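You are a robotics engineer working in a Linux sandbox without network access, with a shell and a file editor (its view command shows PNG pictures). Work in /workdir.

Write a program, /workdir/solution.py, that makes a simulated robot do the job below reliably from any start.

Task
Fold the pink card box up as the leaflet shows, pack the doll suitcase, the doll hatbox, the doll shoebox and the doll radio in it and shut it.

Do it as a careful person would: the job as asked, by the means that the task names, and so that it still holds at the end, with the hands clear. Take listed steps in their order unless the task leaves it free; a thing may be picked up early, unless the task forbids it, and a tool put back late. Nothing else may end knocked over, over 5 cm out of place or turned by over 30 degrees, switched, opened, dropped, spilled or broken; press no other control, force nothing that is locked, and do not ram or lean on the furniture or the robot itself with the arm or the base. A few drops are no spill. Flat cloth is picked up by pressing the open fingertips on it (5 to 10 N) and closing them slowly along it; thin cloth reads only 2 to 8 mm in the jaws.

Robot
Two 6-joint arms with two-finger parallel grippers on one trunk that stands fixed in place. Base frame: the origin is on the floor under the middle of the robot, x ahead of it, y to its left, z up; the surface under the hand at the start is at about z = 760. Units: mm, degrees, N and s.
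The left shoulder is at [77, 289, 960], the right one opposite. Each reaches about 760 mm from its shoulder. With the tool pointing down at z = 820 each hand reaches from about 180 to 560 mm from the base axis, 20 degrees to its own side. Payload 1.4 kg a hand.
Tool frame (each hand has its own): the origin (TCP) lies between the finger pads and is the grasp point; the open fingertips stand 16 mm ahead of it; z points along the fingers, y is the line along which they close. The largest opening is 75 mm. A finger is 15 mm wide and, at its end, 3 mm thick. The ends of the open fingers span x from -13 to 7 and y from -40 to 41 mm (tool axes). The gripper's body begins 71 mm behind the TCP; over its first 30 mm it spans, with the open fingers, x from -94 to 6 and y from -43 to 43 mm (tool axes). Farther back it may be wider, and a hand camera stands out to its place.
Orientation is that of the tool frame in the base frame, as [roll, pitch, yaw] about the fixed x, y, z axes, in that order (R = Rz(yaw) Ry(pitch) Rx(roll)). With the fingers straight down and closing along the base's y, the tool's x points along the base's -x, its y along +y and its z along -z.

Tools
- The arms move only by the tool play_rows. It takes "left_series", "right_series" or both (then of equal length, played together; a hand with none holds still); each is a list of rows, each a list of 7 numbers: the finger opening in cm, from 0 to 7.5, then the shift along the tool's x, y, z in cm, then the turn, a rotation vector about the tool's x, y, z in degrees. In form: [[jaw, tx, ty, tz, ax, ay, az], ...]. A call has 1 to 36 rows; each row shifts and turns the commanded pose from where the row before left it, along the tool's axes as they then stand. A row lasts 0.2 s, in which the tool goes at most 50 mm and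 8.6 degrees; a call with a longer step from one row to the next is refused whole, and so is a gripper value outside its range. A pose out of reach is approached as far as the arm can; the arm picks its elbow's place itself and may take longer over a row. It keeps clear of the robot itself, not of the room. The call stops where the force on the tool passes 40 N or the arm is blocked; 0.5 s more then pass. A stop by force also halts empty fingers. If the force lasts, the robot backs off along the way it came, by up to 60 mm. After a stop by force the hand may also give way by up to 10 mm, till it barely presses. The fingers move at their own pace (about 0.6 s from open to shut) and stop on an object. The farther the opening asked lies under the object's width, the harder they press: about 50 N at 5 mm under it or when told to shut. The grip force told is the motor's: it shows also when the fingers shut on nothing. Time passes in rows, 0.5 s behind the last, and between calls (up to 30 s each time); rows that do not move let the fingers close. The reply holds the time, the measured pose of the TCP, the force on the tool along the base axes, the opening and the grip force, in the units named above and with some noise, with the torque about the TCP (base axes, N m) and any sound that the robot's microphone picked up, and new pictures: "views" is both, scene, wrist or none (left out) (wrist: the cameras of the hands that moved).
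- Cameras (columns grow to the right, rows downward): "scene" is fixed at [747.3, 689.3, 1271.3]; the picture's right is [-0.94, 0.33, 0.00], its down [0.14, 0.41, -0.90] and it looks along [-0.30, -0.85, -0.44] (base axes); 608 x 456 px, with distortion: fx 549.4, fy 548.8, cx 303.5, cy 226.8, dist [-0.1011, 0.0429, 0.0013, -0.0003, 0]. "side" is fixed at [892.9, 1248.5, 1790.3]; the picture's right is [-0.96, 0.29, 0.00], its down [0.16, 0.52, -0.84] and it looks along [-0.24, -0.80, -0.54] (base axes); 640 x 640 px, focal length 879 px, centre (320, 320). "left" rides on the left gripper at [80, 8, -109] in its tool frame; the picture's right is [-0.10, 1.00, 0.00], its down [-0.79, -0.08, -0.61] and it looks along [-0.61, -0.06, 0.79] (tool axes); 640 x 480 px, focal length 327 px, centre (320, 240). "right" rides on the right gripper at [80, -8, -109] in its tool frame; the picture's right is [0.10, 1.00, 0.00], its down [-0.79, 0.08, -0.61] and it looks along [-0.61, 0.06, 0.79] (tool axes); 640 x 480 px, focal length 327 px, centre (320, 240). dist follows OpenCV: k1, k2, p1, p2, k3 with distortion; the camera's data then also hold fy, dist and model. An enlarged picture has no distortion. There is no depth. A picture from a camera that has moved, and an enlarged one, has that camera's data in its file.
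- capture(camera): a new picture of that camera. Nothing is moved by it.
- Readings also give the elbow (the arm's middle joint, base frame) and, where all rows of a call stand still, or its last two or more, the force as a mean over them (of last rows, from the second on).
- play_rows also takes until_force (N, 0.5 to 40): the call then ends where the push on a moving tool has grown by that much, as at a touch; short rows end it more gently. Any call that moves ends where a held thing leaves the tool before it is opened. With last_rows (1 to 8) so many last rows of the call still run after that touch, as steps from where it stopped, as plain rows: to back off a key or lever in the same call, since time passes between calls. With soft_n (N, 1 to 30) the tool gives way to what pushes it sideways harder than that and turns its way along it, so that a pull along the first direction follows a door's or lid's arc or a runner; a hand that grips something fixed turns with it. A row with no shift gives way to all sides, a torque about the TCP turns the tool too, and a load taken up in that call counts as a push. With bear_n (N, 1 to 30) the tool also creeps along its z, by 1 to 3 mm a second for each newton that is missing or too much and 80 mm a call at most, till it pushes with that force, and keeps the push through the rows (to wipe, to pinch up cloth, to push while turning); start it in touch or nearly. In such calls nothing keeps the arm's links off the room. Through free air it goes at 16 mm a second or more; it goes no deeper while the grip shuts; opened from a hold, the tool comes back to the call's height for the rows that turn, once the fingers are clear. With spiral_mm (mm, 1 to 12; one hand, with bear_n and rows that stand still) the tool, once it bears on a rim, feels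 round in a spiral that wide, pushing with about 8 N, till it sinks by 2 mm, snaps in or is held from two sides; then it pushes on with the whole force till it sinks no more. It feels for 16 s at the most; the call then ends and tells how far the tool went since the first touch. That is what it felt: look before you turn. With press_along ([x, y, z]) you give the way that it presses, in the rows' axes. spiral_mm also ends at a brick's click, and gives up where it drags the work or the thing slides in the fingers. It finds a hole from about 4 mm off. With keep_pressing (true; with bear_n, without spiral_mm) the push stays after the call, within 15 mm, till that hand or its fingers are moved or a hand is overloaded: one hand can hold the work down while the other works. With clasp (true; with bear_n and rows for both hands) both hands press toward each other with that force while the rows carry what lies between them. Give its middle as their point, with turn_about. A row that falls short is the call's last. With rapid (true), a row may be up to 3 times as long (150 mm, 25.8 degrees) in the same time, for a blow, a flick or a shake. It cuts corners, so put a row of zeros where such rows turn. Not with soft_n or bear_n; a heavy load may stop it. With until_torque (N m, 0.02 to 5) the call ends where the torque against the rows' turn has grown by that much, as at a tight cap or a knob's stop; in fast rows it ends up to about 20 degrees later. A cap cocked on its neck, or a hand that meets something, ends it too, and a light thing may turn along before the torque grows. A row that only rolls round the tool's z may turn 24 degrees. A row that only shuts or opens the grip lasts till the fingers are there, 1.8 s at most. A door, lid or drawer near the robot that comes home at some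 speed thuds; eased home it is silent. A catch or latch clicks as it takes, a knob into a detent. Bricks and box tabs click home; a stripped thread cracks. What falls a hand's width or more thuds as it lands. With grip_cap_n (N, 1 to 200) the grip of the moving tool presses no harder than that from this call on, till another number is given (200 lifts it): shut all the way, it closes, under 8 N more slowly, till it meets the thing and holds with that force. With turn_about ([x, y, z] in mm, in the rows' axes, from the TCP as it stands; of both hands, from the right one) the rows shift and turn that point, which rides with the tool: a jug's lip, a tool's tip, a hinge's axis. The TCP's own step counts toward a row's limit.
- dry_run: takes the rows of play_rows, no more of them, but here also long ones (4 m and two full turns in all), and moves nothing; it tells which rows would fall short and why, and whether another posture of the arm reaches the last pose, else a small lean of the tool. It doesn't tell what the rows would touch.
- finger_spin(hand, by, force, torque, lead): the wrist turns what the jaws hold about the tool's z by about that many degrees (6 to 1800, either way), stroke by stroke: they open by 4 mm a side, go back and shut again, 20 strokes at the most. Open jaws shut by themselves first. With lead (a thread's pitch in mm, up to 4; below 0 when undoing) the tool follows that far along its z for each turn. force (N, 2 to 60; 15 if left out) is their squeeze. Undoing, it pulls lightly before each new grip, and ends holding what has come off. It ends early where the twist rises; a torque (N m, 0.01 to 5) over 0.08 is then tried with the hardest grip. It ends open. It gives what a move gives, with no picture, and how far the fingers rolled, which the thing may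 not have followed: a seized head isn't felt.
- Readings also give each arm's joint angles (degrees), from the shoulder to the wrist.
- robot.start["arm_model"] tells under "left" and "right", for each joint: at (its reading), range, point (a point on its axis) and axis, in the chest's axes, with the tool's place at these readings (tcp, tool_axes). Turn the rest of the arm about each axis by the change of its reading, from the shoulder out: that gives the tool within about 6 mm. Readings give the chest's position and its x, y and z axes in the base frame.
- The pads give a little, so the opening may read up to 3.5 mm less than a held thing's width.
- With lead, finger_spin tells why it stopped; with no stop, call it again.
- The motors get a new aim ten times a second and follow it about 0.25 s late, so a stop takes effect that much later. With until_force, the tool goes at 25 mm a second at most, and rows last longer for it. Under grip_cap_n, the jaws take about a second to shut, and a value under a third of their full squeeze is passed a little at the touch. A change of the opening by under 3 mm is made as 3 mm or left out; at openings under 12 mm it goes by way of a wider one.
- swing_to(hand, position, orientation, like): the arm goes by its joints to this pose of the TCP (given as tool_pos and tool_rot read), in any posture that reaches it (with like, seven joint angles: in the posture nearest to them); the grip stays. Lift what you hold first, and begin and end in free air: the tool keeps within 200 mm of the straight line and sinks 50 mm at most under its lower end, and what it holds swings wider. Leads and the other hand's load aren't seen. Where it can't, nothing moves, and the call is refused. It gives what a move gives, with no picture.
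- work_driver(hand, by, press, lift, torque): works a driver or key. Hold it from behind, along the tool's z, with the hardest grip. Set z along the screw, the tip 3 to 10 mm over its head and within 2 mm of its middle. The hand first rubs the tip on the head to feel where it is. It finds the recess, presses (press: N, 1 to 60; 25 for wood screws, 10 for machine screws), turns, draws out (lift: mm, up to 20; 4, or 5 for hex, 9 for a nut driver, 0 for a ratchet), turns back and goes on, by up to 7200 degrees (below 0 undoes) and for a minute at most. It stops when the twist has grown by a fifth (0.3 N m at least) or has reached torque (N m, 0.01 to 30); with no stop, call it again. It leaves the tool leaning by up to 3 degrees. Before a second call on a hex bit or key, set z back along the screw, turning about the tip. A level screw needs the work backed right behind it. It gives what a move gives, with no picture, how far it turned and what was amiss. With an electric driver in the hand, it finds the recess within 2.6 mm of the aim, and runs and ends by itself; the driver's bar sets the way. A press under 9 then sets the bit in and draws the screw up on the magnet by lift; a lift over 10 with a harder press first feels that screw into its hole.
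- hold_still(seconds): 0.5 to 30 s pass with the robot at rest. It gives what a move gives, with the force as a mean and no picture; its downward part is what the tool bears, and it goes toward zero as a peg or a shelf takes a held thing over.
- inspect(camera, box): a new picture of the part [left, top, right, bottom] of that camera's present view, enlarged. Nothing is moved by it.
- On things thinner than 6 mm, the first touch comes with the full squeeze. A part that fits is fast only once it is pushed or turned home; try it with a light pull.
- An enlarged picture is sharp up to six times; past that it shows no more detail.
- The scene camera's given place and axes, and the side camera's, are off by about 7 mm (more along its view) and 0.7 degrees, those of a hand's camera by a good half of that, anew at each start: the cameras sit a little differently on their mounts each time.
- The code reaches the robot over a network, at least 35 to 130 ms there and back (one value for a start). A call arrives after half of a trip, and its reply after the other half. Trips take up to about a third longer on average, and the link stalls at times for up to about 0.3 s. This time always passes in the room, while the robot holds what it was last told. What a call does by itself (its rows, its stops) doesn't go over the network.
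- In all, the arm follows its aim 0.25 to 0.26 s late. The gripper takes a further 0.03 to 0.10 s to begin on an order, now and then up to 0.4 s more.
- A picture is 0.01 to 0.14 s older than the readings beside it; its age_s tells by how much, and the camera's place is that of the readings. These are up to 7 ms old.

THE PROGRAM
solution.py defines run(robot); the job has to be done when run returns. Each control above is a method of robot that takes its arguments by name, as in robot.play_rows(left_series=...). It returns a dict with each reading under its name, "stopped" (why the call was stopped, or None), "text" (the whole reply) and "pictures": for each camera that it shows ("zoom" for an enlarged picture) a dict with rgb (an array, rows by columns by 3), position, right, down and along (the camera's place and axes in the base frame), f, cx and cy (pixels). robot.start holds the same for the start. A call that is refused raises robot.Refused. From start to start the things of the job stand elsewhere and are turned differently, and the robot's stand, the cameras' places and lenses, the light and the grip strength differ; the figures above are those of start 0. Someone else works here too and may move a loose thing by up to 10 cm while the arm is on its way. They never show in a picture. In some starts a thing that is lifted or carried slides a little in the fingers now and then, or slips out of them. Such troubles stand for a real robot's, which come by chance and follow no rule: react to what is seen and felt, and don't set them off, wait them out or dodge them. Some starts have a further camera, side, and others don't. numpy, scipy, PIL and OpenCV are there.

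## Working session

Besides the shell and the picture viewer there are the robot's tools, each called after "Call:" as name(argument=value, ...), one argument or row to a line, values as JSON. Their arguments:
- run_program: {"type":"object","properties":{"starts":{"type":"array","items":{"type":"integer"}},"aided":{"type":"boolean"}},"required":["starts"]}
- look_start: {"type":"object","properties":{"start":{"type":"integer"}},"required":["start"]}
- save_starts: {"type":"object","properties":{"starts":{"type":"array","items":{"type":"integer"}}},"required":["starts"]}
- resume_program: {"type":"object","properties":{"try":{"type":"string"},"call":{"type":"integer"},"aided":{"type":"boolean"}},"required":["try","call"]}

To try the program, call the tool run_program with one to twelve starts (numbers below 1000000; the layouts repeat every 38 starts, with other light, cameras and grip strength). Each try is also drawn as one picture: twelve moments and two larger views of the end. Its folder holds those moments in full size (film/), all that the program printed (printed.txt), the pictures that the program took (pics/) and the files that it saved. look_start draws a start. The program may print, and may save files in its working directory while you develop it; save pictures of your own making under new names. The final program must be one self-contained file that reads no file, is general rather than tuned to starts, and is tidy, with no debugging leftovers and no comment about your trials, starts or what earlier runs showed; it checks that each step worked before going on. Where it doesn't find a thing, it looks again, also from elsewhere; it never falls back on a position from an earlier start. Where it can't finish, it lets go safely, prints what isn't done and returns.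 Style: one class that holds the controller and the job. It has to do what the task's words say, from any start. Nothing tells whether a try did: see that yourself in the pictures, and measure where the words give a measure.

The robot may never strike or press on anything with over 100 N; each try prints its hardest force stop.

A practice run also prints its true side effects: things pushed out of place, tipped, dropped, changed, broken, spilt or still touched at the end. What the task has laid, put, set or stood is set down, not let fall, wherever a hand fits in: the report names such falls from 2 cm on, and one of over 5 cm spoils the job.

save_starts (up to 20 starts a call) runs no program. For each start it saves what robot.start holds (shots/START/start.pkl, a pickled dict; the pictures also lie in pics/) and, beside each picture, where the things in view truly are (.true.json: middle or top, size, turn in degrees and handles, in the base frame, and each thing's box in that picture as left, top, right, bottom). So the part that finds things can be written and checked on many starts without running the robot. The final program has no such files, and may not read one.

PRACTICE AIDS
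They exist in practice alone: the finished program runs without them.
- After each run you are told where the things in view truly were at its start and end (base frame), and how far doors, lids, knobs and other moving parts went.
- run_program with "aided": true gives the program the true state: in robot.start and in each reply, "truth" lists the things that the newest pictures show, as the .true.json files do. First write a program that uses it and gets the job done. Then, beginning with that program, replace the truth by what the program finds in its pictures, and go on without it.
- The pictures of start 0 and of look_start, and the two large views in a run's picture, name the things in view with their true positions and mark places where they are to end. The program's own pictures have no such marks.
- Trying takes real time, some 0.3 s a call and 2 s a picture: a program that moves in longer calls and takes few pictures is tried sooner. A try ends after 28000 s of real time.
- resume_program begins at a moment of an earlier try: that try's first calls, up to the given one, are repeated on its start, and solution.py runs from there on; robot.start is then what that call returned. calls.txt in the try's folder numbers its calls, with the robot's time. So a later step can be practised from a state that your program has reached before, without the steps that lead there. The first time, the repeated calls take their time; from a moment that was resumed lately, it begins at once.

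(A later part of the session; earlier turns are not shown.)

```bash
cd /workdir/src; sed -n 520,800p c_job.py
```

```text
    def tuck_move(self, lid):
        """A move in which the upright fingers' face carries the flap's edge over the front wall."""
        axes, tips, lean, merit = (part[:2500] for part in self.prods(self.leans(58, 20000), Y, 2, 9))
        rest = min(self.angle('flap'), 75)
        flaps = np.r_[rest, rest, np.linspace(rest, 113, 5)]
        shapes = [self.shape(back=89, lid=lid, flap=a) for a in flaps]
        edges = np.array([self.on_panel('flap', 293.5, back=89, lid=lid, flap=a) for a in flaps])
        edges[:2] += [-30 * Y + 15 * Z, -14 * Y]
        depths, shift = np.minimum(edges[:, 2] - 58, 21), self.random.uniform(-40, 40, len(axes))
        places = edges + (np.outer(shift, X) - apply(axes, tips))[:, None] + depths[:, None] * (np.outer(np.tan(np.radians(lean)), Y) - Z)[:, None]
        turns, bending = np.array([turns[NUMBER['flap']] for turns, _ in shapes]), TORQUE / 40 * np.sqrt((flaps - rest) / (113 - rest))
        forces = bending[:, None] * turns[:, :, 2] - (2 + bending * np.interp(flaps, [55, 75, 90, 113], [1, .6, .2, -.2]))[:, None] * turns[:, :, 1]
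        return SimpleNamespace(places=places, axes=axes[:, None], tip=tips, jaws=0 * flaps, shapes=shapes, lean=lean,
                               forces=forces * np.interp(flaps, [80, 113], [1, .7])[:, None], touch=('top', 'inner', 'lid'), skip=('flap',),
                               merit=merit - .03 * abs(shift) - .5 * np.maximum(lean - 16, 0))

    def stand(self, hand, move, key, force):
        """Takes the hand that stands on the lid to one of its poses, and gives the lid's angle that the hand shows."""
        self.follow(hand, move.places[key], move.axes[key], forces=force, tip=.7 * move.heel + .3 * move.toe, step=5)
        _, y, z = self.point(hand, move.toe) - self.point(hand, move.heel)
        self.trace('stand', round(atan2(-y, z)), self.point(hand, move.heel), self.point(hand, move.toe))
        return atan2(-y, z)

    def step_on(self, hand, move):
        """Sets the rear finger down on the lid, close to its crease and yet safely on it. Gives the move as it had to be shifted."""
        _, along, normal = about(X, AJAR - 90).T
        spot = move.places[-3] + move.axes[-3] @ move.heel
        for _ in range(6):
            self.follow(hand, move.places[-3] - 2 * normal, move.axes[-3], forces=-2.5 * normal, tip=move.toe)
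            self.x[CREASES] = self.angles(back=89, lid=self.stand(hand, move, -3, -2 * Y - 9 * Z))
            miss = (spot - self.point(hand, move.heel)) @ along
            if abs(miss) < 3:
                return move
            self.follow(hand, move.places[-4] + 5 * normal, move.axes[-4], forces=-2 * normal, tip=move.toe)
            move = varied(move, places=move.places + .9 * miss * along)
            self.follow(hand, move.places[-4] + 3 * normal, forces=-2 * normal, tip=move.toe)
        raise Trouble('the hand finds no footing on the lid')

    def lid_seen(self):
        """The angle at which pictures show the lid, with the back wall upright."""
        self.update(self.snapshots(), ['lid', 'flap'], [])
        return self.angle('back') + self.angle('lid') - 89

    def tuck_flap(self, hand, move):
        """While a hand stands on the lid, the other bends the flap in and keeps it so until it has gone down behind the front wall."""
        other, press, stances = OTHER[hand], -4.5 * Y - 20 * Z, self.joints(hand, move.places[-3:-1], move.axes[-3:-1])[0]
        tuck = varied(self.tuck_move(np.clip(max(self.stand(hand, move, -3, -1.5 * Y - 5 * Z), self.lid_seen()) - 1, 58, 68)),
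                      beside=np.r_[stances, stances + self.push(hand, stances, press, move.heel)])
        numbers, q, _ = self.options(other, tuck, 24)
        if not len(numbers):
            raise Trouble("the other hand doesn't reach the flap")
        tuck = variant(tuck, numbers[0])
        self.failed[other].append(q[0, 1])
        self.bring({other: (q[0, 0], 0)})
        self.update(self.snapshots(), [], [])
        lag = self.lead(other, tuck.places[1:2], [0 * Z], tuck.tip) * [0, 0, 1]
        for k in range(2, len(tuck.places) - 1):
            self.follow(other, tuck.places[k] + lag, forces=tuck.forces[k], tip=tuck.tip)
            if k == 3:
                self.stand(hand, move, -3, press + 6 * Z)
        with suppress(Stopped):
            lag = self.lead(other, tuck.places[-1:], tuck.forces[-1:], tuck.tip, offset=lag)
            self.follow(other, tuck.places[-1] + lag, forces=tuck.forces[-1] + 2 * Z, tip=tuck.tip)
            if self.point(other, tuck.tip)[1] > (tuck.places[-1] + tuck.axes[-1] @ tuck.tip)[1] - 8:
                self.stand(hand, move, -2, press)
        place = self.stay(other)
        lift = max(66 - self.point(other, tuck.tip)[2], 5) * (Z - sin(tuck.lean) * Y) - 4 * Y
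        self.lead(other, [place + lift], [2 * Z], tuck.tip)
        self.follow(other, [self.stay(other) - 20 * Y + 5 * Z, place + 40 * Z - 55 * Y], tip=tuck.tip, step=7)

    def shut_lid(self, moves, _):
        """One hand brings the lid over and stands on it. The other, which held the box until then, tucks the flap in.
        Behind the front wall, the flap springs against it and holds the lid."""
        hand, move = self.arrange(moves)
        self.follow(hand, move.places[1], move.axes[1], tip=move.tip, step=8)
        self.follow(hand, move.places[2:-4], forces=move.forces[2:], tip=move.tip, step=6)
        self.follow(hand, move.places[-4], jaws=74, forces=move.forces[-1], tip=move.toe, step=5)
        self.x[CREASES] = self.angles(back=89, lid=AJAR - 4)
        if (move.places[-4] - self.tool(hand)[0]) @ unit(move.forces[-1]) > 22:
            self.follow(hand, move.places[-5::-1], jaws=0, tip=move.tip, step=6)
            raise Trouble("the lid doesn't go between the walls")
        self.update(self.snapshots(), [], ['lid'])
        move = self.step_on(hand, move)
        hold, self.hold = self.hold, None
        self.follow(hold.hand, hold.places[1] + [0 * Z, 8 * Z - 4 * Y, 25 * Z - 50 * Y], tip=hold.tip, step=7)
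        for _ in range(4):
            self.tuck_flap(hand, move)
            self.follow(hand, move.places[-4], move.axes[-4], forces=move.forces[-1], tip=move.toe, step=5)
            if self.lid_seen() > 77:
                self.x[CREASES] = self.angles(flap=90)
                self.stand(hand, move, -2, -9 * Z)
                self.stand(hand, move, -1, -15 * Z)
                break
            move = self.step_on(hand, move)
        self.leave_lid(hand)

    def leave_lid(self, hand):
        """Lifts the hand off the lid, and looks whether the lid stays shut with the hands clear."""
        self.follow(hand, self.stay(hand) + [0 * Z, 50 * Z], step=6)
        self.look(back=88, lid=93)
        self.bring({hand: (PARK, 75) for hand in SIDE})
        self.look(back=88, lid=93)

    def press_move(self):
        """A move in which the shut fingers press home a lid whose flap is in."""
        axes = self.leans(40, 2500)
        tips = foremost(axes, -Z)
        return SimpleNamespace(places=[[0, -30, 100], [0, -30, 52]] - apply(axes, tips)[:, None], axes=axes[:, None], tip=tips, jaws=[0, 0],
                               shapes=[self.shape(), self.shape(back=88, lid=95)], merit=-.1 * acos(-axes[:, 2, 2]), touch=('lid',), skip=())

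    def press_lid(self, moves, _):
        hand, move = self.arrange(moves)
        self.follow(hand, move.places[[1, 1]], forces=[-3 * Z, -9 * Z], tip=move.tip)
        self.leave_lid(hand)

    # ------------------------------------------------------------ packing

    def item_frame(self, name):
        """An item's axes and the middle of its foot, in the box frame."""
        (axes, origin), pose = self.box_frame(), self.items[name]
        return about(Z, pose[2] - self.x[2]), (np.r_[pose[:2], TABLE + pose[3]] - origin) @ axes

    def put(self, name, foot, yaw):
        """Takes it that an item stands at a pose of the box frame."""
        self.items[name] = np.r_[in_room(self.x[None, BOX], foot[None])[0, 0, :2], yaw + self.x[2], foot[2]]

    def packed(self, name):
        axes, foot = self.item_frame(name)
        points = (item_outline(name) @ axes.T + foot)[:, :2]
        return abs(np.clip(points, *STOWAGE + [[0, 0], [0, 4]]) - points).max() < 5

    def picks(self, name, count=4000):
        """Moves in which a hand takes an item from where it lies. Their grips are tool poses in the item's frame."""
        (axes, foot), size, moves = self.item_frame(name), ITEMS[name][0], []
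        for yaw, width in ((0, size[1]), (90, size[0])):
            yaws = self.random.uniform(0, 360, count) if name == 'hatbox' else yaw + self.random.choice([0., 180.], count)
            pitches, rolls = self.random.uniform(-45, 45, count), self.random.uniform(-11, 11, count) * self.random.random(count)
            tools = about(Z, yaws) @ about(Y, pitches) @ about(X, rolls) @ DOWN
            heights = 3.5 + abs(sin(rolls)) * (width / 2 + 12) - apply(tools, foremost(tools, -Z))[:, 2]
            grips, jaws = apply(tools, [1, 0, -9]) * [1, 1, 0] + np.outer(heights, Z), np.minimum(width + np.array([30, 30, 20, 10, 2]), 75)
            moves.append(SimpleNamespace(
                places=np.stack([grips + 35 * (Z - tools[..., 2])] + 4 * [grips], 1) @ axes.T + foot, axes=(axes @ tools)[:, None],
                jaws=jaws, shapes=[self.shape()] * 5, touch=(), skip=(name, 'low things'), grip=grips, tool=tools,
                merit=-.08 * abs(pitches) - .2 * abs(rolls) - max(width - 50, 0) / 3, width=width))
        return moves

    def lays(self, name, feet, yaws, merit, touch, count=1500):
        """Moves that set an item down at one of some poses of the box frame, in a grip that can take it up."""
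        moves = []
        for pick, hand in product(self.picks(name), SIDE):
            numbers, _, merits = self.options(hand, pick, 60)
            if len(numbers) > 2 and len(feet):
                which, pose = self.random.integers(len(numbers), size=count), self.random.integers(len(feet), size=count)
                grips, tools, turns = pick.grip[numbers[which]], pick.tool[numbers[which]], about(Z, yaws[pose])
                places = (apply(turns, grips) + feet[pose])[:, None] + [68 * Z, 0 * Z]
                moves.append(varied(pick, places=places, axes=(turns @ tools)[:, None], jaws=[pick.width + 12] * 2, hands=[hand],
                                    merit=merits[which] + merit[pose], grip=grips, tool=tools, foot=feet[pose], yaw=yaws[pose],
                                    wide=pick.jaws[0], item=name, touch=touch))
        return moves

    def rake_moves(self, name, count=30000):
        """Moves in which the shut fingers press on the nearest loose item and draw it nearer, within the place where the
        items lay. It goes lengthwise if it can, and is pressed behind its middle, so that it doesn't tip over."""
        pose, axes, tools = self.items[name], self.box_frame()[0], self.leans(66, count)
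        if any(AFAR[cells(self.items[other][:2])] < AFAR[cells(pose[:2])] and not self.packed(other) for other in self.items):
            return []
        ways = np.c_[self.home + self.random.uniform(-40, 40, (300, 2)) - pose[:2], np.zeros(300)]
        merit = 3 * abs(unit(ways) @ about(Z, pose[2]))[:, 0] - .02 * np.linalg.norm(ways, axis=1) - \
            .1 * np.maximum(AFAR[cells(pose[:2] + ways[:, :2])], 660)
        way, tips, behind = ways[merit.argmax()] @ axes, foremost(tools, -Z), self.random.uniform(0, 10, count)
        tops = self.item_frame(name)[1] + ITEMS[name][0][2] * Z - np.outer(behind, unit(way))
        places = (tops - apply(tools, tips))[:, None] + np.outer([0, 0, 1, 1], way) + np.outer([30, 0, 0, 30], Z)
        return [SimpleNamespace(places=places, axes=tools[:, None], tip=tips, jaws=[0] * 4, shapes=[self.shape()] * 4, touch=(), skip=(name,),
                                merit=behind - .1 * acos(-tools[:, 2, 2]), item=name, way=axes @ way, anywhere=True)]

    def rake(self, moves):
        """Draws an item nearer."""
        hand, move = self.arrange(moves)
        name, pose = move.item, self.items[move.item]
        self.spot(name, hand)
        places = move.places + np.r_[self.items[name][:2] - pose[:2], 0] @ self.box_frame()[0]
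        if np.linalg.norm(places[0] - move.places[0]) > 15:
            raise Moved(f'the {name} has moved')
        places[1:3] += self.lead(hand, [places[1] + 9 * Z], [0 * Z], move.tip) * [1, 1, .5]
        self.follow(hand, places[[1, 1, 2]], forces=np.outer([0, 1, 2], unit(places[2] - places[1])) - np.outer([2, 5, 5], Z), tip=move.tip)
        self.follow(hand, [self.stay(hand), places[3]], tip=move.tip, step=6)
        self.items[name] = self.items[name] + np.r_[.8 * move.way, 0]
        self.spot(name, hand)

    def pack_moves(self, name, count=6000):
        """Moves that set an item down in a free corner of the box or, failing that, on one that is packed."""
        packed = [other for other in self.items if other != name and self.packed(other)]
        feet = np.c_[self.random.uniform(*STOWAGE + [[15], [-15]], (count, 2)), np.full(count, 3.5)]
        for k, other in enumerate(packed):
            feet[k:60:len(packed)] = self.item_frame(other)[1] + (ITEMS[other][0][2] + 1) * Z
        yaws = 90 * self.random.integers(4, size=count) + self.random.normal(0, 12 if name != 'hatbox' else 45, count)
        points, stacked = item_outline(name) @ about(Z, -yaws) + feet[:, None], feet[:, 2] > 10
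        walls = np.minimum(points[..., :2] - STOWAGE[0], STOWAGE[1] - points[..., :2]).min(1)
        others = np.min([self.item_gap(other, in_room(self.x[None, BOX], points)[0]).min(1) for other in self.items if other != name], 0)
        good = (walls.min(1) > 0) & (others > np.where(stacked, 0, 5)) & (feet[:, 2] < 28)
        merit = .3 * np.minimum(others, 14) - (.4 - .1 * len(packed)) * abs(walls - 8).sum(1) + .3 * np.minimum(walls, 8).sum(1) - 14 * stacked
        return self.lays(name, feet[good], yaws[good], merit[good], packed) or self.rake_moves(name)

    def spot(self, name, hand):
        """Looks for an item near where it should be, till two looks agree, and then everywhere."""
        for _ in range(4):
            picture, pose = self.shoot(hand), self.items[name]
            self.study(picture)
            views = [self.view(picture)]
            if not any(self.fit_item(name, views, pose, reach) for reach in (45, 130)):
                self.seek(name)
                raise Moved(f'the {name} was not in its place')
            if np.linalg.norm((self.items[name] - pose)[:2]) < 9:
                break

    def seek(self, name):
        pictures = []
        for count in (2, 4, 6):
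            pictures += self.survey(count)
            if self.find_items([name], pictures):
                return
        raise GivenUp(f"the {name} isn't to be seen")

    def carry(self, moves):
        """Takes an item up and sets it down elsewhere."""
        hand, move, q, _ = self.choose(moves)
        name, pose = move.item, self.items[move.item]

        def pick():
            axes, foot = self.item_frame(name)
            return np.array([move.grip + 35 * (Z - move.tool[:, 2]), move.grip]) @ axes.T + foot, axes @ move.tool

        def holding():
            return abs(self.opening(hand) - move.width) < 9

        def set_down(places, axes):
            self.follow(hand, places[0], axes, step=6)
            places = places + self.lead(hand, places[:1], [0 * Z], TIP) * [1, 1, 0]
            self.follow(hand, places[1], step=6)
            self.clamp(hand, move.jaws[1])
            self.follow(hand, places[0], step=8)

        self.unpin()
        places, axes = pick()
        self.bring({hand: (self.joints(hand, places[0], axes)[0], move.wide), OTHER[hand]: (PARK, 75)})
        for _ in range(2):
            self.spot(name, hand)
            if (abs(self.items[name] - pose)[:3] > [20, 20, 15]).any():
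                raise Moved(f'the {name} has moved')
            places, axes = pick()
            self.follow(hand, places[0], axes, step=6)
        offset = self.lead(hand, [.35 * places[0] + .65 * places[1]], [0 * Z], TIP)
        self.lead(hand, places[1:], [0 * Z], TIP, offset=offset)
        if self.tool(hand)[0][2] < places[1, 2] + 6:
            self.clamp(hand, 0, 14)
        if not holding():
            self.clamp(hand, min(self.opening(hand) + 8, 75))
            self.follow(hand, places[0], step=8)
            self.spot(name, hand)
            raise Trouble(f'the fingers missed the {name}')
        try:
            self.follow(hand, [places[1] + 20 * Z, places[0]], step=7)
            self.bring({hand: (q[0], 0)}, margin=20)
            self.confirm()
            set_down(move.places, move.axes[0])
        except Trouble:
            if holding():
                places, axes = pick()
                self.bring({hand: (self.joints(hand, places[0], axes)[0], 0)}, margin=20)
                set_down(places, axes)
            else:
                self.fallen.add(name)
                self.withdraw()
                self.seek(name)
            raise
        self.fallen.discard(name)
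        self.put(name, move.foot, move.yaw)
        self.spot(name, hand)

    # ------------------------------------------------------------ making room
```

```bash
cd /workdir/src; sed -n 800,1085p c_job.py
```

```text
    # ------------------------------------------------------------ making room

    def wall_grips(self, shapes):
        """Moves in which a hand takes the box by a wall that stands, and goes with it through these shapes."""
        return [self.grip(name, shapes, 65) for name in ('sideL', 'sideR', 'front') if self.angle(name) > 70]

    def within_reach(self, poses, moves, count=90):
        """For each hand and pose of the box, roughly how many variants of these moves it can do."""
        found, turns = {hand: np.zeros(len(poses)) for hand in SIDE}, about(Z, poses[:, 2])
        for move in moves:
            keep, axes = self.random.permutation(len(move.merit))[:8 * count], np.broadcast_to(move.axes, move.places.shape + (3,))
            keys = np.unique(np.linspace(1, len(move.jaws) - 1, 4).round().astype(int))
            for k in keys:
                balls = hand_balls(round(move.jaws[k]))
                centres = move.places[keep, k, None] + balls[:, :3] @ np.swapaxes(axes[keep, k], 1, 2)
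                gaps = self.card_gaps(centres, balls[:, 3] + LOOSE[:len(balls)], move.shapes[k], move.skip)
                keep = keep[np.min([gap + 4.5 * (name in move.touch) for name, gap in gaps.items()], 0) > 1.5]
            places, axes = move.places[keep[:count]], axes[keep[:count]]
            for hand, part in product(getattr(move, 'hands', SIDE), np.array_split(np.arange(len(poses)), len(poses) // 500 + 1)):
                pose, number = part.repeat(len(places)), np.tile(np.arange(len(places)), len(part))
                for k in keys:
                    place, tool = apply(turns[pose], places[number, k]) + np.c_[poses[pose, :2], 0 * pose + TABLE], turns[pose] @ axes[number, k]
                    good = inverse(hand, place, tool)[1] > 9
                    for *centre, radius in BULK:
                        good[good] = self.field[cells(place[good] + tool[good] @ centre)] > radius
                    pose, number = pose[good], number[good]
                found[hand] += np.bincount(pose, np.exp(.25 * move.merit[keep[number]]), len(poses))
        return found

    def chances(self, poses, moves):
        """For each pose of the box, a rough chance that the arms can do one of these moves."""
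        def chance(*moves, count=90):
            return {hand: found / (found + 1.5) for hand, found in self.within_reach(poses, moves, count).items()}

        def with_help(move):
            helps = [chance(*self.holds(move), count=50)] + [chance(move.sequel) for _ in range(hasattr(move, 'sequel'))]
            both = [able * np.prod([other[OTHER[hand]] for other in helps], 0) for hand, able in chance(move).items()]
            return np.max(both, 0) * self.card_clear(poses, move)

        if not moves or hasattr(moves[0], 'anywhere'):
            return np.ones(len(poses))
        return np.max([with_help(move) for move in moves] if hasattr(moves[0], 'region') else list(chance(*moves).values()), 0)

    def overlap(self, poses):
        """For each pose of the box, how widely and deeply its lowest card reaches over the things around and their margins."""
        points, depths = card_points(self.shape()), inside(self.heights > 0)
        return at_poses(lambda places: depths[cells(places[..., :2])].sum(1), poses, points[points[:, 2] < 14]) / 40

    def ways(self, stride, tilt):
        """A lattice of poses of the box, with so many mm between them, and what it costs to slide it to each."""
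        points, lifted = card_points(self.shape()), card_points(tilted(self.shape(), tilt))
        middle = (points.max(0) + points.min(0)) / 2 * [1, 1, 0]
        steps = np.stack(np.meshgrid(*[np.arange(-16, 17) * stride] * 2, np.arange(0, 360, stride / 1.8), indexing='ij'), -1)
        poses = (self.x[BOX] + steps).reshape(-1, 3)
        poses[:, :2] += (about(Z, self.x[2]) @ middle - about(Z, poses[:, 2]) @ middle)[:, :2]
        origin = np.ravel_multi_index((16, 16, 0), steps.shape[:3])
        room, near = np.full(len(poses), -1.), np.arange(len(poses))
        hits = (self.room_gaps(in_room(self.x[None, BOX], lifted)) == 0).sum()
        for every in (23, 5, 1):
            near = near[at_poses(lambda places: (self.field[cells(places)] == 0).sum(1), poses[near], lifted[::every]) <= hits]
        room[near] = at_poses(lambda places: (gaps := self.room_gaps(places)).min(1) - (gaps == 0).sum(1), poses[near], lifted)
        near = near[room[near] >= -hits]
        feet = in_room(poses[near], np.c_[PANELS['base'][3] * .8, np.zeros(4)])
        room[near] = np.minimum(room[near], self.table[cells(feet[..., :2])].min(1))
        grips = sum(self.within_reach(poses[near], self.wall_grips([]), 40).values())
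        toll = np.full(len(poses), np.inf)
        toll[near] = (np.maximum(22 - room[near], 0) / 5) ** 3 + 12 / (grips + .01) + self.overlap(poses[near])
        toll, cost = toll.reshape(steps.shape[:3]), np.full(steps.shape[:3], np.inf)
        cost.flat[origin], strides = 0, np.linalg.norm(np.indices((3, 3, 3)) - 1, axis=0)
        for _ in range(45):
            cost = np.minimum(cost, ndimage.grey_erosion(cost, structure=-strides, mode='wrap') + toll)
        return poses, cost

    def make_room(self, groups):
        """Slides the box to a pose in which a step of the first group can be done, and as many later steps as may be.
        Tilted on its front edge, its lid clears low things. Where room is short, the margins around these are trimmed."""
        self.unpin()
        tilt = 7 * (self.angle('front') > 70)
        for stride, trim, breadth in ((18., 0, 3000), (18., 0, 12000), (9., 0, 12000), (8., 4, 12000), (5., 4, 12000), (5., 5, 12000), (10., 6, 12000)):
            self.field = distance_field(self.heights * ((self.heights > 12) | (inside(self.heights > 0) > CELL * trim)))
            poses, cost = self.ways(stride, tilt)
            node = self.best_place(groups, poses, cost, stride, breadth)
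            if node is not None:
                return self.slide(poses[self.way_back(cost, node)], tilt)
        raise Trouble('the box has no place where the arms reach it')

    def best_place(self, groups, poses, cost, stride, breadth):
        """The pose of a lattice in which the most steps can be done in a row, if there is one."""
        near = np.nonzero((cost.ravel() < 900) & (cost.ravel() > 0))[0]
        room = at_poses(lambda places: np.minimum(self.room_gaps(places), self.table[cells(places[..., :2])] + 15).min(1),
                        poses[near], card_points(self.shape()))
        merit = np.minimum(room, 30) / 15 - cost.flat[near] / 60 - self.overlap(poses[near])
        chance, job = np.minimum(room / 8, 1), self.supposing()
        for group in groups:
            keep = np.argsort(-merit - 6 * chance)[:breadth if group is groups[0] else 1200]
            near, merit, chance = near[keep], merit[keep], chance[keep]
            if chance.max(initial=0) < .05:
                break
            for rank, row in enumerate(-np.sort([-job.chances(poses[near], step.moves(job)) for step in group], 0)):
                chance = chance * row
                merit = merit + chance + (np.log(chance + 1e-9) if group is groups[0] and rank == 0 else 0)
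            job = job.supposing(**{name: angle for step in group for name, angle in step.after.items()})
        best = 0, None
        for count in range(min(round(200 / stride), len(near))):
            node = near[merit.argmax()]
            best = max(best, (self.supposing(poses[node]).steps_in_reach(groups), node), key=lambda pair: pair[0])
            if best[0] >= (1 if count > 8 else sum(map(len, groups)) if (chance > .3).any() else len(groups[0])):
                break
            merit -= 3 * np.exp(-(((poses[near] - poses[node]) / stride / [2.2, 2.2, .8]) ** 2).sum(1))
        return best[1]

    def steps_in_reach(self, groups):
        """How many steps can be done in a row where the box stands."""
        job, count = self, 0
        for group in groups:
            able = [job.can(step) for step in group]
            count += sum(able)
            if not all(able):
                break
            job = job.supposing(**{name: angle for step in group for name, angle in step.after.items()})
        return count

    def can(self, step):
        try:
            return bool(self.choose(step.moves(self)))
        except OutOfReach:
            return False

    @staticmethod
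    def way_back(cost, node):
        """The lattice's poses on the cheapest way to one of them."""
        way, moves = [node], np.indices((3, 3, 3)).reshape(3, -1) - 1
        while cost.flat[way[0]] > 0:
            around = np.ravel_multi_index(np.array(np.unravel_index(way[0], cost.shape))[:, None] + moves, cost.shape, mode='wrap')
            way.insert(0, around[np.where(around == way[0], np.inf, cost.flat[around] + np.linalg.norm(moves, axis=0)).argmin()])
        return way[1:]

    def shift_box(self, pose):
        """Takes it that the box has come to a pose, with the items in it."""
        frames = {name: self.item_frame(name) for name in self.items if self.packed(name)}
        self.x[BOX] = pose
        for name, (axes, foot) in frames.items():
            self.put(name, foot, atan2(axes[1, 0], axes[0, 0]))

    def slide(self, poses, tilt):
        """Slides the box through poses on the table, as far as one grip goes at a time. In a tight corner the hand may use up its margins."""
        while len(poses):
            (axes, origin), frames = self.box_frame(), self.shape()
            steps = [(np.eye(3), 0 * Z)] + [(axes.T @ new, (place - origin) @ axes) for new, place in map(self.box_frame, poses)]

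            def grips(count):
                shapes = [(step, tilted(frames, tilt)) for step in steps[:count + 1]] + [(steps[count], frames)]
                return self.wall_grips([(swing @ turns, shifts @ swing.T + shift) for (swing, shift), (turns, shifts) in shapes])

            reached = [np.cumprod(self.joints(hand, move.places[:500], move.axes[:500])[1] > 9, 1).sum(1) - 3
                       for move in grips(len(poses)) for hand in SIDE]
            for touch, count in product(((), (*NAMES, 'room')), range(np.clip(np.sort(np.ravel(reached))[-15], 1, len(poses)), 0, -1)):
                with suppress(OutOfReach):
                    hand, move = self.arrange([varied(move, touch=touch) for move in grips(min(count, 3) if touch else count)])
                    break
            else:
                raise Trouble('no hand can slide the box on')
            count = self.haul(hand, move, steps, tilt)
            self.shift_box([self.x[BOX], *poses][count])
            self.let_go(hand)
            self.doubt(BOX, [8, 8, 3])
            self.look()
            if not count:
                raise Moved('the box has slipped in the fingers')
            poses = poses[count:]

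    def haul(self, hand, move, steps, tilt):
        """Takes the box by a wall and goes some steps with it. It is set down early where the hand's pictures show that
        it has slipped, as its lid may then drag. Gives the number of steps that it went."""
        self.follow(hand, move.places[1], move.axes[1], step=7)
        lag = self.lead(hand, move.places[1:2], [0 * Z], TIP)
        self.clamp(hand, 0)
        view = self.view(self.shoot(hand))
        for keys in np.split(np.arange(2, len(move.places) - 1), range(1, len(move.places) - 3, 3)):
            self.follow(hand, move.places[keys] + lag, move.axes[keys], step=8)
            before, view.image = view.image, self.shoot(hand)['image']
            self.trace('likeness', tilt, round(likeness(before, view.image, view.free & (view.card > 0)), 2))
            if tilt and likeness(before, view.image, view.free & (view.card > 0)) < .7:
                break
        lag = self.lead(hand, move.places[keys[-1:]], [0 * Z], TIP, offset=lag)
        swing, shift = steps[keys[-1] - 2]
        self.follow(hand, swing @ move.places[1] + shift + lag * [1, 1, .5], swing @ move.axes[1])
        return keys[-1] - 2

    # ------------------------------------------------------------ the job

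    def steps(self):
        """The job, in groups of steps. The steps of a group may be taken in any order, unless one needs another."""
        def task(name, done, moves, action, needs=None, **after):
            return SimpleNamespace(name=name, done=done, moves=moves, action=action, needs=needs, after=after, tries=0, passed=False)

        def fold(name, least, rest, moves, action, title='', **more):
            def done():
                step.passed = self.angle(name) >= (.75 * least if step.passed else least)
                return step.passed or any(map(self.packed, self.items))

            step = task(name + title, done, lambda job: moves(job, step.tries), action, name + ' ajar' if not title else None, **{name: rest}, **more)
            return step

        def ajar(name):
            return fold(name, 4.5, 10, lambda job, tries: job.ajar_moves(name, tries), self.set_ajar, ' ajar')

        def pack(name):
            return task(name, lambda: self.packed(name) and name not in self.fallen, lambda job: job.pack_moves(name),
                        lambda moves, _: (self.rake if moves and hasattr(moves[0], 'way') else self.carry)(moves))

        sides = [fold(name, 76, 90, lambda job, _, name=name: [job.edge_stroke(name, 176, 32)], self.fold_flat) for name in ('sideL', 'sideR')]
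        ears = [fold(name, 78, 90, lambda job, _, name=name: [job.ear_move(name)], self.fold_ear) for name in ('rearL', 'rearR', 'earL', 'earR')]
        roll = task('front wall', lambda: self.clicks > 1 and self.angle('front') > 75, lambda job: [job.tab_move() if job.angle('front') > 80 else job.roll_move()],
                    self.roll_front, 'front ajar', front=90, top=81, inner=99)
        wings = [fold(name, 86, 95, lambda job, _, name=name: [job.edge_stroke(name, 176, 15, 8)], self.fold_flat) for name in ('wingL', 'wingR')]
        flap = fold('flap', 42, 55, lambda job, tries: [job.edge_stroke('flap', 108 + 8 * tries)], self.fold_flat)
        back = task('back wall', lambda: self.angle('back') > (12 if self.angle('lid') < 42 else 73), lambda job: job.back_moves(),
                    self.break_back, back=28, lid=2)
        lid = task('lid', lambda: self.angle('back') + self.angle('lid') > 175,
                   lambda job: [job.press_move() if job.angle('back') + job.angle('lid') > 165 else job.lid_move()],
                   lambda moves, tries: (self.shut_lid if hasattr(moves[0], 'sequel') else self.press_lid)(moves, tries), back=90, lid=90)
        return [sides + [ajar('sideL'), ajar('sideR')], ears, [ajar('front'), roll],
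                wings + [flap, ajar('wingL'), ajar('wingR'), ajar('flap')], [back], [pack(name) for name in ITEMS], [lid]]

    def advance(self, groups):
        """Takes a step of the first group, or moves the box so that one can be taken."""
        for step in 3 * sorted(groups[0], key=lambda step: step.tries):
            if step.tries == 7:
                raise GivenUp(f'the {step.name} did not come right')
            with suppress(OutOfReach):
                self.trace('STEP', step.name)
                self.unsure = list(step.after)
                step.action(step.moves(self), step.tries)
                step.tries += 1
                if step.done():
                    self.failed = {hand: [] for hand in SIDE}
                return
        self.unsure = []
        self.make_room(groups)

    def withdraw(self):
        """Lets go and lifts the hands off the work."""
        hold, self.hold = self.hold, None
        for hand in sorted(SIDE, key=lambda hand: bool(hold) and hand == hold.hand):
            if self.tool(hand)[0][2] < 90 or self.clearance(hand, self.reading(hand), self.opening(hand), skip=('arm',)) < 3:
                with suppress(Stopped):
                    self.follow(hand, self.stay(hand))
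                    place, axes = self.tool(hand)
                    if self.opening(hand) > 2:
                        self.clamp(hand, min(self.opening(hand) + 18, 75))
                    self.follow(hand, [place + 12 * (Z - axes[:, 2]), place + 60 * Z - 25 * axes[:, 2]], step=7)

    def work(self):
        """Takes the steps until all are done. One that has come undone is taken again."""
        def to_do():
            left = [[step for step in group if not step.done()] for group in groups]
            names = [step.name for group in left for step in group]
            return [part for group in left for later in (False, True) if (part := [step for step in group if (step.needs in names) == later])]

        groups, troubles, upset = [], 0, False
        try:
            self.look_around()
            groups = self.steps()
            for _ in range(120):
                try:
                    if upset:
                        self.withdraw()
                        self.look(**{name: self.angle(name) for name in self.unsure})
                        upset = False
                    if not to_do():
                        break
                    self.advance(to_do())
                except Trouble as trouble:
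                    print(trouble)
                    troubles, upset = troubles + (.3 if isinstance(trouble, Moved) else 1), True
                    if troubles > 16:
                        raise GivenUp('too much goes wrong') from trouble
        except (GivenUp, Trouble) as trouble:
            print(trouble)
            self.withdraw()
        with suppress(Trouble):
            self.unpin()
            self.bring({hand: (PARK, 75) for hand in SIDE})
        left = [step.name for group in to_do() for step in group] if groups else ['everything']
        print('not done: ' + ', '.join(left) if left else 'the box is folded, packed and shut')
```

```bash
cd /workdir; cat src/d_dev.py; cat dev/sh.sh; awk '/STEP front ajar/{f=1} f' runs/089_start261/log.txt | cut -c1-220 | head -90
```

```text
import pickle, time, os, inspect, traceback
np.set_printoptions(precision=1, suppress=True, linewidth=220)
TRUE = {'front': 'front wall', 'top': 'wall top', 'inner': 'inner wall', 'back': 'back wall', 'lid': 'lid', 'flap': 'lid flap',
        'sideR': 'right side', 'sideL': 'left side', 'earR': 'right front ear', 'earL': 'left front ear',
        'rearR': 'right back ear', 'rearL': 'left back ear', 'wingR': 'right lid wing', 'wingL': 'left lid wing'}
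T0 = time.time()


def slim(p):
    return {k: (cv2.imencode('.png', v)[1] if k == 'rgb' else v) for k, v in p.items() if k != 'image'}


class Spy:
    def __init__(self, robot, job):
        self.robot, self.job, self.start, self.Refused = robot, job, robot.start, robot.Refused

    def __getattr__(self, name):
        def call(**k):
            r = getattr(self.robot, name)(**k); j = self.job
            j.calls += 1
            if name != 'dry_run': j.take_truth(r)
            if name == 'play_rows':
                ex = [l for l in r['text'].split('\n') if l and not l.startswith(('t:', 'left_', 'right_', 'chest', 'stops so far')) and 'joints allow' not in l]
                if ex: j.say('   !!', j.calls, [e[:130] for e in ex], loud=False)
            return r
        return call


class Dev(BoxJob):
    record, quiet = True, True

    def __init__(self, robot):
        self.tr, self.calls, self.looks, self.shown = {}, 0, 0, {}
        super().__init__(Spy(robot, self))
        self.take_truth(robot.start)

    def say(self, *a, loud=False):
        with open('log.txt', 'a') as f: print(*a, file=f)
        if loud or not self.quiet: print(*a)

    def trace(self, *a):
        self.say('     ', *a)

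    def take_truth(self, reply):
        self.fresh = {t['name'].replace('pink card box', '').strip(): t for t in reply.get('truth', [])}
        self.tr.update(self.fresh)

    def ta(self):
        out = []
        for n, m in TRUE.items():
            if m in self.tr and abs(self.tr[m]['now'] - self.shown.get(n, 0)) > .9:
                self.shown[n] = self.tr[m]['now']; out.append(f"{n}={self.shown[n]:.0f}")
        if '' in self.tr and abs(self.tb() - self.shown.get('box', 0)).max() > 1.5:
            self.shown['box'] = self.tb(); out.append(f'box {self.tb()}')
        return ' '.join(out)

    def tb(self):
        t = self.tr['']; return np.array([*t['centre'][:2], t['yaw']])

    def true_angles(self):
        return np.array([self.tr[TRUE[n]]['now'] if TRUE.get(n) in self.tr else self.angle(n) for n in NAMES])

    def status(self, hand, tag='', tip=(0, 0, 15)):
        p, R = self.tool(hand); g, G = self.tool(hand, self.goal[hand])
        F = self.box_frame()[0].T @ np.array(self.reply[hand + '_contact_force'])
        self.say(f'{self.calls:3d} {tag} tip', p + R @ tip, 'err', p + R @ tip - g - G @ tip, 'F', F, 'w', self.opening(hand), self.ta(), f"t={self.reply['t']:.0f}/{time.time() - T0:.0f}")

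    def follow(self, hand, places, axes=None, jaws=None, forces=0., tip=(0, 0, 15), step=4):
        who = inspect.stack()[1].function
        try: super().follow(hand, places, axes, jaws, forces, tip, step)
        finally: self.status(hand, hand[0] + ' ' + who, tip)

    def choose(self, moves):
        t = time.time(); r = super().choose(moves); h, m, q, hold = r
        if inspect.stack()[1].function != 'can':
            self.say('   chose', h, 'q', q[1], f'lean {acos(-m.axes[1][2, 2]):.0f}', 'at', m.places[1], 'hold', hold and (hold.places[1], round(acos(-hold.axes[1][2, 2]))), f'{time.time() - t:.0f}s')
        return r

    def update(self, pictures, names, others):
        self.looks += 1
        if self.record:
            pickle.dump(dict(x=self.x, P=self.P, names=names, others=others, items=self.items, clicks=self.clicks, bent=self.bent, pics=[slim(p) for p in pictures], true=self.true_angles(), tb=self.tb() if '' in self.tr else None, white=self.white,
                             who=[f.function for f in inspect.stack()[2:4]], calls=self.calls), open(f'look{self.looks:03d}.pkl', 'wb'))
        if not hasattr(self, 'tb0') and '' in self.tr: self.tb0 = self.x[BOX] - self.tb()
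        quality, doubtful = super().update(pictures, names, others)
        wrong = [f'{n}:{a:.0f}/{b:.0f}' for n, a, b in zip(NAMES, self.angles(), self.true_angles()) if abs(a - b) > 4 or n in names]
        self.say(f'   look {self.looks} n{len(pictures)} q{100 * quality:.0f}', doubtful or '', 'off', (self.x[BOX] - self.tb() - self.tb0 + 180) % 360 - 180 if '' in self.tr else self.x[BOX], *wrong, self.ta())
        return quality, doubtful

    def fit_item(self, name, views, pose, reach=45):
        ok = super().fit_item(name, views, pose, reach); t = self.tr.get('doll ' + name)
        if t and name in self.items and self.table is not None:
            self.say('   item', name, ok, self.items[name], 'off', self.items[name][:2] - t['centre'][:2], round((self.items[name][2] - t['yaw'] + 90) % 180 - 90), 'z', t['centre'][2], 'tilt', t.get('tilt'))
            if self.record and len(views) == 1: pickle.dump(dict(x=self.x, P=self.P, pics=[slim(views[0].picture)], white=self.white, name=name, pose=pose, t=t, items=self.items), open(f'spot{self.calls:03d}.pkl', 'wb'))
        return ok

    def settle(self, poses, pictures):
        if self.record:
            pickle.dump(dict(x=self.x, P=self.P, poses=poses, white=self.white, tb=self.tb() if '' in self.tr else None), open('survey.pkl', 'wb'))
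            for k, p in enumerate(pictures): pickle.dump(slim(p), open(f'sv{k:02d}.pkl', 'wb'))
        ok = super().settle(poses, pictures)
        if '' in self.tr: self.say('   settled off', ok, (self.x[BOX] - self.tb() + 180) % 360 - 180)
        return ok

    def slide(self, poses, tilt):
        self.say('   slide from', self.x[BOX], 'to', poses[-1], 'tilt', tilt, 'in', len(poses)); super().slide(poses, tilt)

    def advance(self, groups):
        self.save(f'at{self.calls:03d}.pkl')
        if self.reply['t'] > 2900: raise GivenUp('DEV TIME')
        self.say(f'ADVANCE call {self.calls}', [s.name for s in groups[0]])
        try: super().advance(groups)
        except Trouble as e: self.say('TROUBLE', e); raise

    def save(self, name):
        if not self.record: return
        keep = {k: getattr(self, k) for k in ('x', 'P', 'aim', 'goal', 'jaw', 'items', 'calls', 'tr', 'force', 'hold', 'tb0', 'white', 'clicks', 'looks', 'fallen', 'bent', 'home') if hasattr(self, k)}
        pickle.dump(keep, open(name, 'wb'))
        if not os.path.exists('room.pkl'):
            pickle.dump(dict(heights=np.float16(self.heights), table=np.float32(self.table), fixed={n: slim(p) | dict(rgb=np.zeros(p['rgb'].shape[:2] + (0,))) for n, p in self.fixed.items()}), open('room.pkl', 'wb'))

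    def vantage(self, names, pictures):
        self.say('   vantage', names); return super().vantage(names, pictures)

    def load(self, folder, call):
        self.__dict__.update(pickle.load(open(f'{folder}/at{call:03d}.pkl', 'rb'))); self.__dict__.update(pickle.load(open(f'{folder}/room.pkl', 'rb')))
        self.heights = np.float32(self.heights); self.field = distance_field(self.heights); self.take_truth(self.reply); self.look_around = lambda: None

    def go(self):
        try: self.work()
        except Exception: print(traceback.format_exc()[-900:])
        print(f"t={self.reply['t']:.0f} real {time.time() - T0:.0f} cpu {time.process_time():.0f}")
#!/bin/bash
# sh.sh RUN START 'pattern' before after [nth]
f=$(ls -d /workdir/runs/$1_start$2)/log.txt; n=$(grep -n "$3" $f | sed -n "${6:-1}p" | cut -d: -f1)
sed -n "$((n-$4>0?n-$4:1)),$((n+$5))p" $f | grep -v "miss \|ADVANCE" | uniq | sed -e 's/  */ /g' -e 's/t=\([0-9]*\)\/[0-9]*$/t\1/' -e 's/\[ /[/g' -e 's/\.[0-9]\b//g' -e 's/\. / /g' -e 's/\.\]/]/g' -e 's/array//' | cut -c1-${W:-170}
      STEP front ajar
   chose right q [ 21.3  52.   71.5  61.2  64.  -98.7] lean 25 at [-96.4  29.6  35. ] hold (array([ -9.3, -93.6,  19.8]), 31) 2s
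450 l unpin tip [-69.1 -88.3  34.3] err [-1.6 -3.4 -0.5] F [-0.8 -0.6 -1.5] w 0.0  t=703/1791
   !! 452 ['heard: thud']
   look 25 n4 q-139 ['front'] off [-135.   -54.2   37.8] front:83/-0 box [ 393.  336. -148.]
TROUBLE the box isn't as it was
464 l withdraw tip [-401.2  -59.9   36.2] err [-2.6 -1.3 -1.3] F [ 2.1  1.9 -0.3] w 0.0  t=727/1837
466 l withdraw tip [-408.9  -71.4  117.3] err [-0.5 -0.8 -0.4] F [ 0.4 -1.4 -1.4] w 0.0  t=730/1841
468 r withdraw tip [-382.8   96.5   60. ] err [-0.8 -0.3 -0. ] F [ 2.5 -2.9  0. ] w 36.0  t=731/1842
471 r withdraw tip [-386.4  116.9  141.4] err [-10.2  12.2  -1.2] F [ 2.1 -3.1 -0.6] w 54.2  t=736/1852
   look 26 n4 q-88 ['front'] off [123.7 103.5  57.5] front:93/-0 sideR:14/88 sideL:24/91 wingL:4/0 
   look 27 n4 q0 ['front'] off [101.9  -8.6 -21.3] front:21/-0 sideR:18/88 wingR:19/1 sideL:24/91 rearL:108/93 wingL:20/0 
   look 28 n8 q-86 ['front'] off [-116.1 -111.4   34.6] front:96/-0 back:7/0 sideR:120/88 earR:56/92 sideL:24/91 wingL:22/0 
   look 29 n14 q-111 ['front'] off [-34.6  28.9  24.3] front:73/-0 back:10/0 sideR:81/88 earR:78/92 rearR:115/93 wingR:24/1 sideL:33/91 earL:175/93 rearL:7/93 
   look 30 n22 q-90 ['front'] off [-134.6  -82.     7.8] front:60/-0 lid:29/-0 sideR:12/88 earR:97/92 rearR:138/93 sideL:104/91 earL:134/93 rearL:86/93 wingL:30/0 
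   look 31 n4 q-85 ['front'] off [-134.6  -82.     7.8] front:60/-0 back:28/0 lid:29/-0 sideR:12/88 earR:97/92 rearR:134/93 sideL:108/91 earL:134/93 rearL:86/93 wingL:30/0 
   look 32 n8 q-86 ['front'] off [-134.6  -82.     7.8] front:60/-0 back:27/0 lid:29/-0 sideR:10/88 earR:97/92 rearR:134/93 sideL:108/91 earL:145/93 rearL:86/93 wingL:30/0 
   look 33 n14 q-115 ['front'] off [-63.2 -59.7  70. ] front:55/-0 top:7/0 back:12/0 lid:29/-0 sideR:120/88 earR:-19/92 rearR:160/93 sideL:110/91 earL:82/93 rearL:175/93 wingL:22/0 
   look 34 n22 q-109 ['front'] off [-76.4 -80.8  62.5] front:62/-0 lid:28/-0 sideR:120/88 earR:160/92 rearR:145/93 sideL:108/91 earL:78/93 rearL:86/93 wingL:25/0 
   look 35 n4 q-110 ['front'] off [-78.  -73.2  62.4] front:94/-0 top:11/0 back:5/0 lid:28/-0 sideR:120/88 earR:164/92 rearR:145/93 sideL:108/91 earL:78/93 wingL:25/0 
   look 36 n8 q-110 ['front'] off [-76.4 -80.8  62.5] front:94/-0 back:7/0 lid:29/-0 sideR:120/88 earR:160/92 rearR:145/93 sideL:112/91 earL:78/93 wingL:25/0 
   look 37 n14 q-97 ['front'] off [-152.1 -126.2   99.3] front:73/-0 top:29/0 inner:8/-0 back:7/0 lid:30/-0 flap:6/0 sideR:120/88 earR:160/92 rearR:145/93 sideL:51/91 earL:71/93 rearL:86/93 wingL:28/0 
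   look 38 n22 q-110 ['front'] off [-155.7 -134.3  102. ] front:86/-0 top:26/0 back:7/0 lid:28/-0 sideR:120/88 earR:153/92 rearR:33/93 sideL:51/91 earL:78/93 rearL:15/93 wingL:28/0 
   look 39 n4 q-91 ['front'] off [-155.7 -134.3  102. ] front:93/-0 top:23/0 inner:30/-0 back:7/0 lid:26/-0 sideR:120/88 earR:160/92 rearR:33/93 sideL:51/91 earL:78/93 rearL:15/93 wingL:28/0 
   look 40 n8 q-109 ['front'] off [-155.7 -134.3  102. ] front:93/-0 top:26/0 inner:30/-0 back:7/0 lid:28/-0 flap:6/0 sideR:120/88 earR:153/92 rearR:33/93 sideL:51/91 earL:78/93 rearL:15/93 wingL:30/0 
   look 41 n14 q-107 ['front'] off [-155.6 -132.4  103.9] front:94/-0 top:21/0 back:9/0 lid:23/-0 sideR:120/88 earR:153/92 rearR:30/93 sideL:51/91 earL:78/93 rearL:15/93 wingL:30/0 
   look 42 n22 q-146 ['front'] off [130.8  79.4 155.3] front:94/-0 top:26/0 inner:19/-0 sideR:120/88 earR:74/92 rearR:63/93 sideL:120/91 earL:82/93 rearL:15/93 wingL:28/0 
   look 43 n4 q-86 ['front'] off [-94.   69.6  56.1] front:2/-0 inner:19/-0 back:30/0 sideR:120/88 earR:74/92 rearR:63/93 sideL:120/91 earL:82/93 rearL:15/93 wingL:28/0 
```

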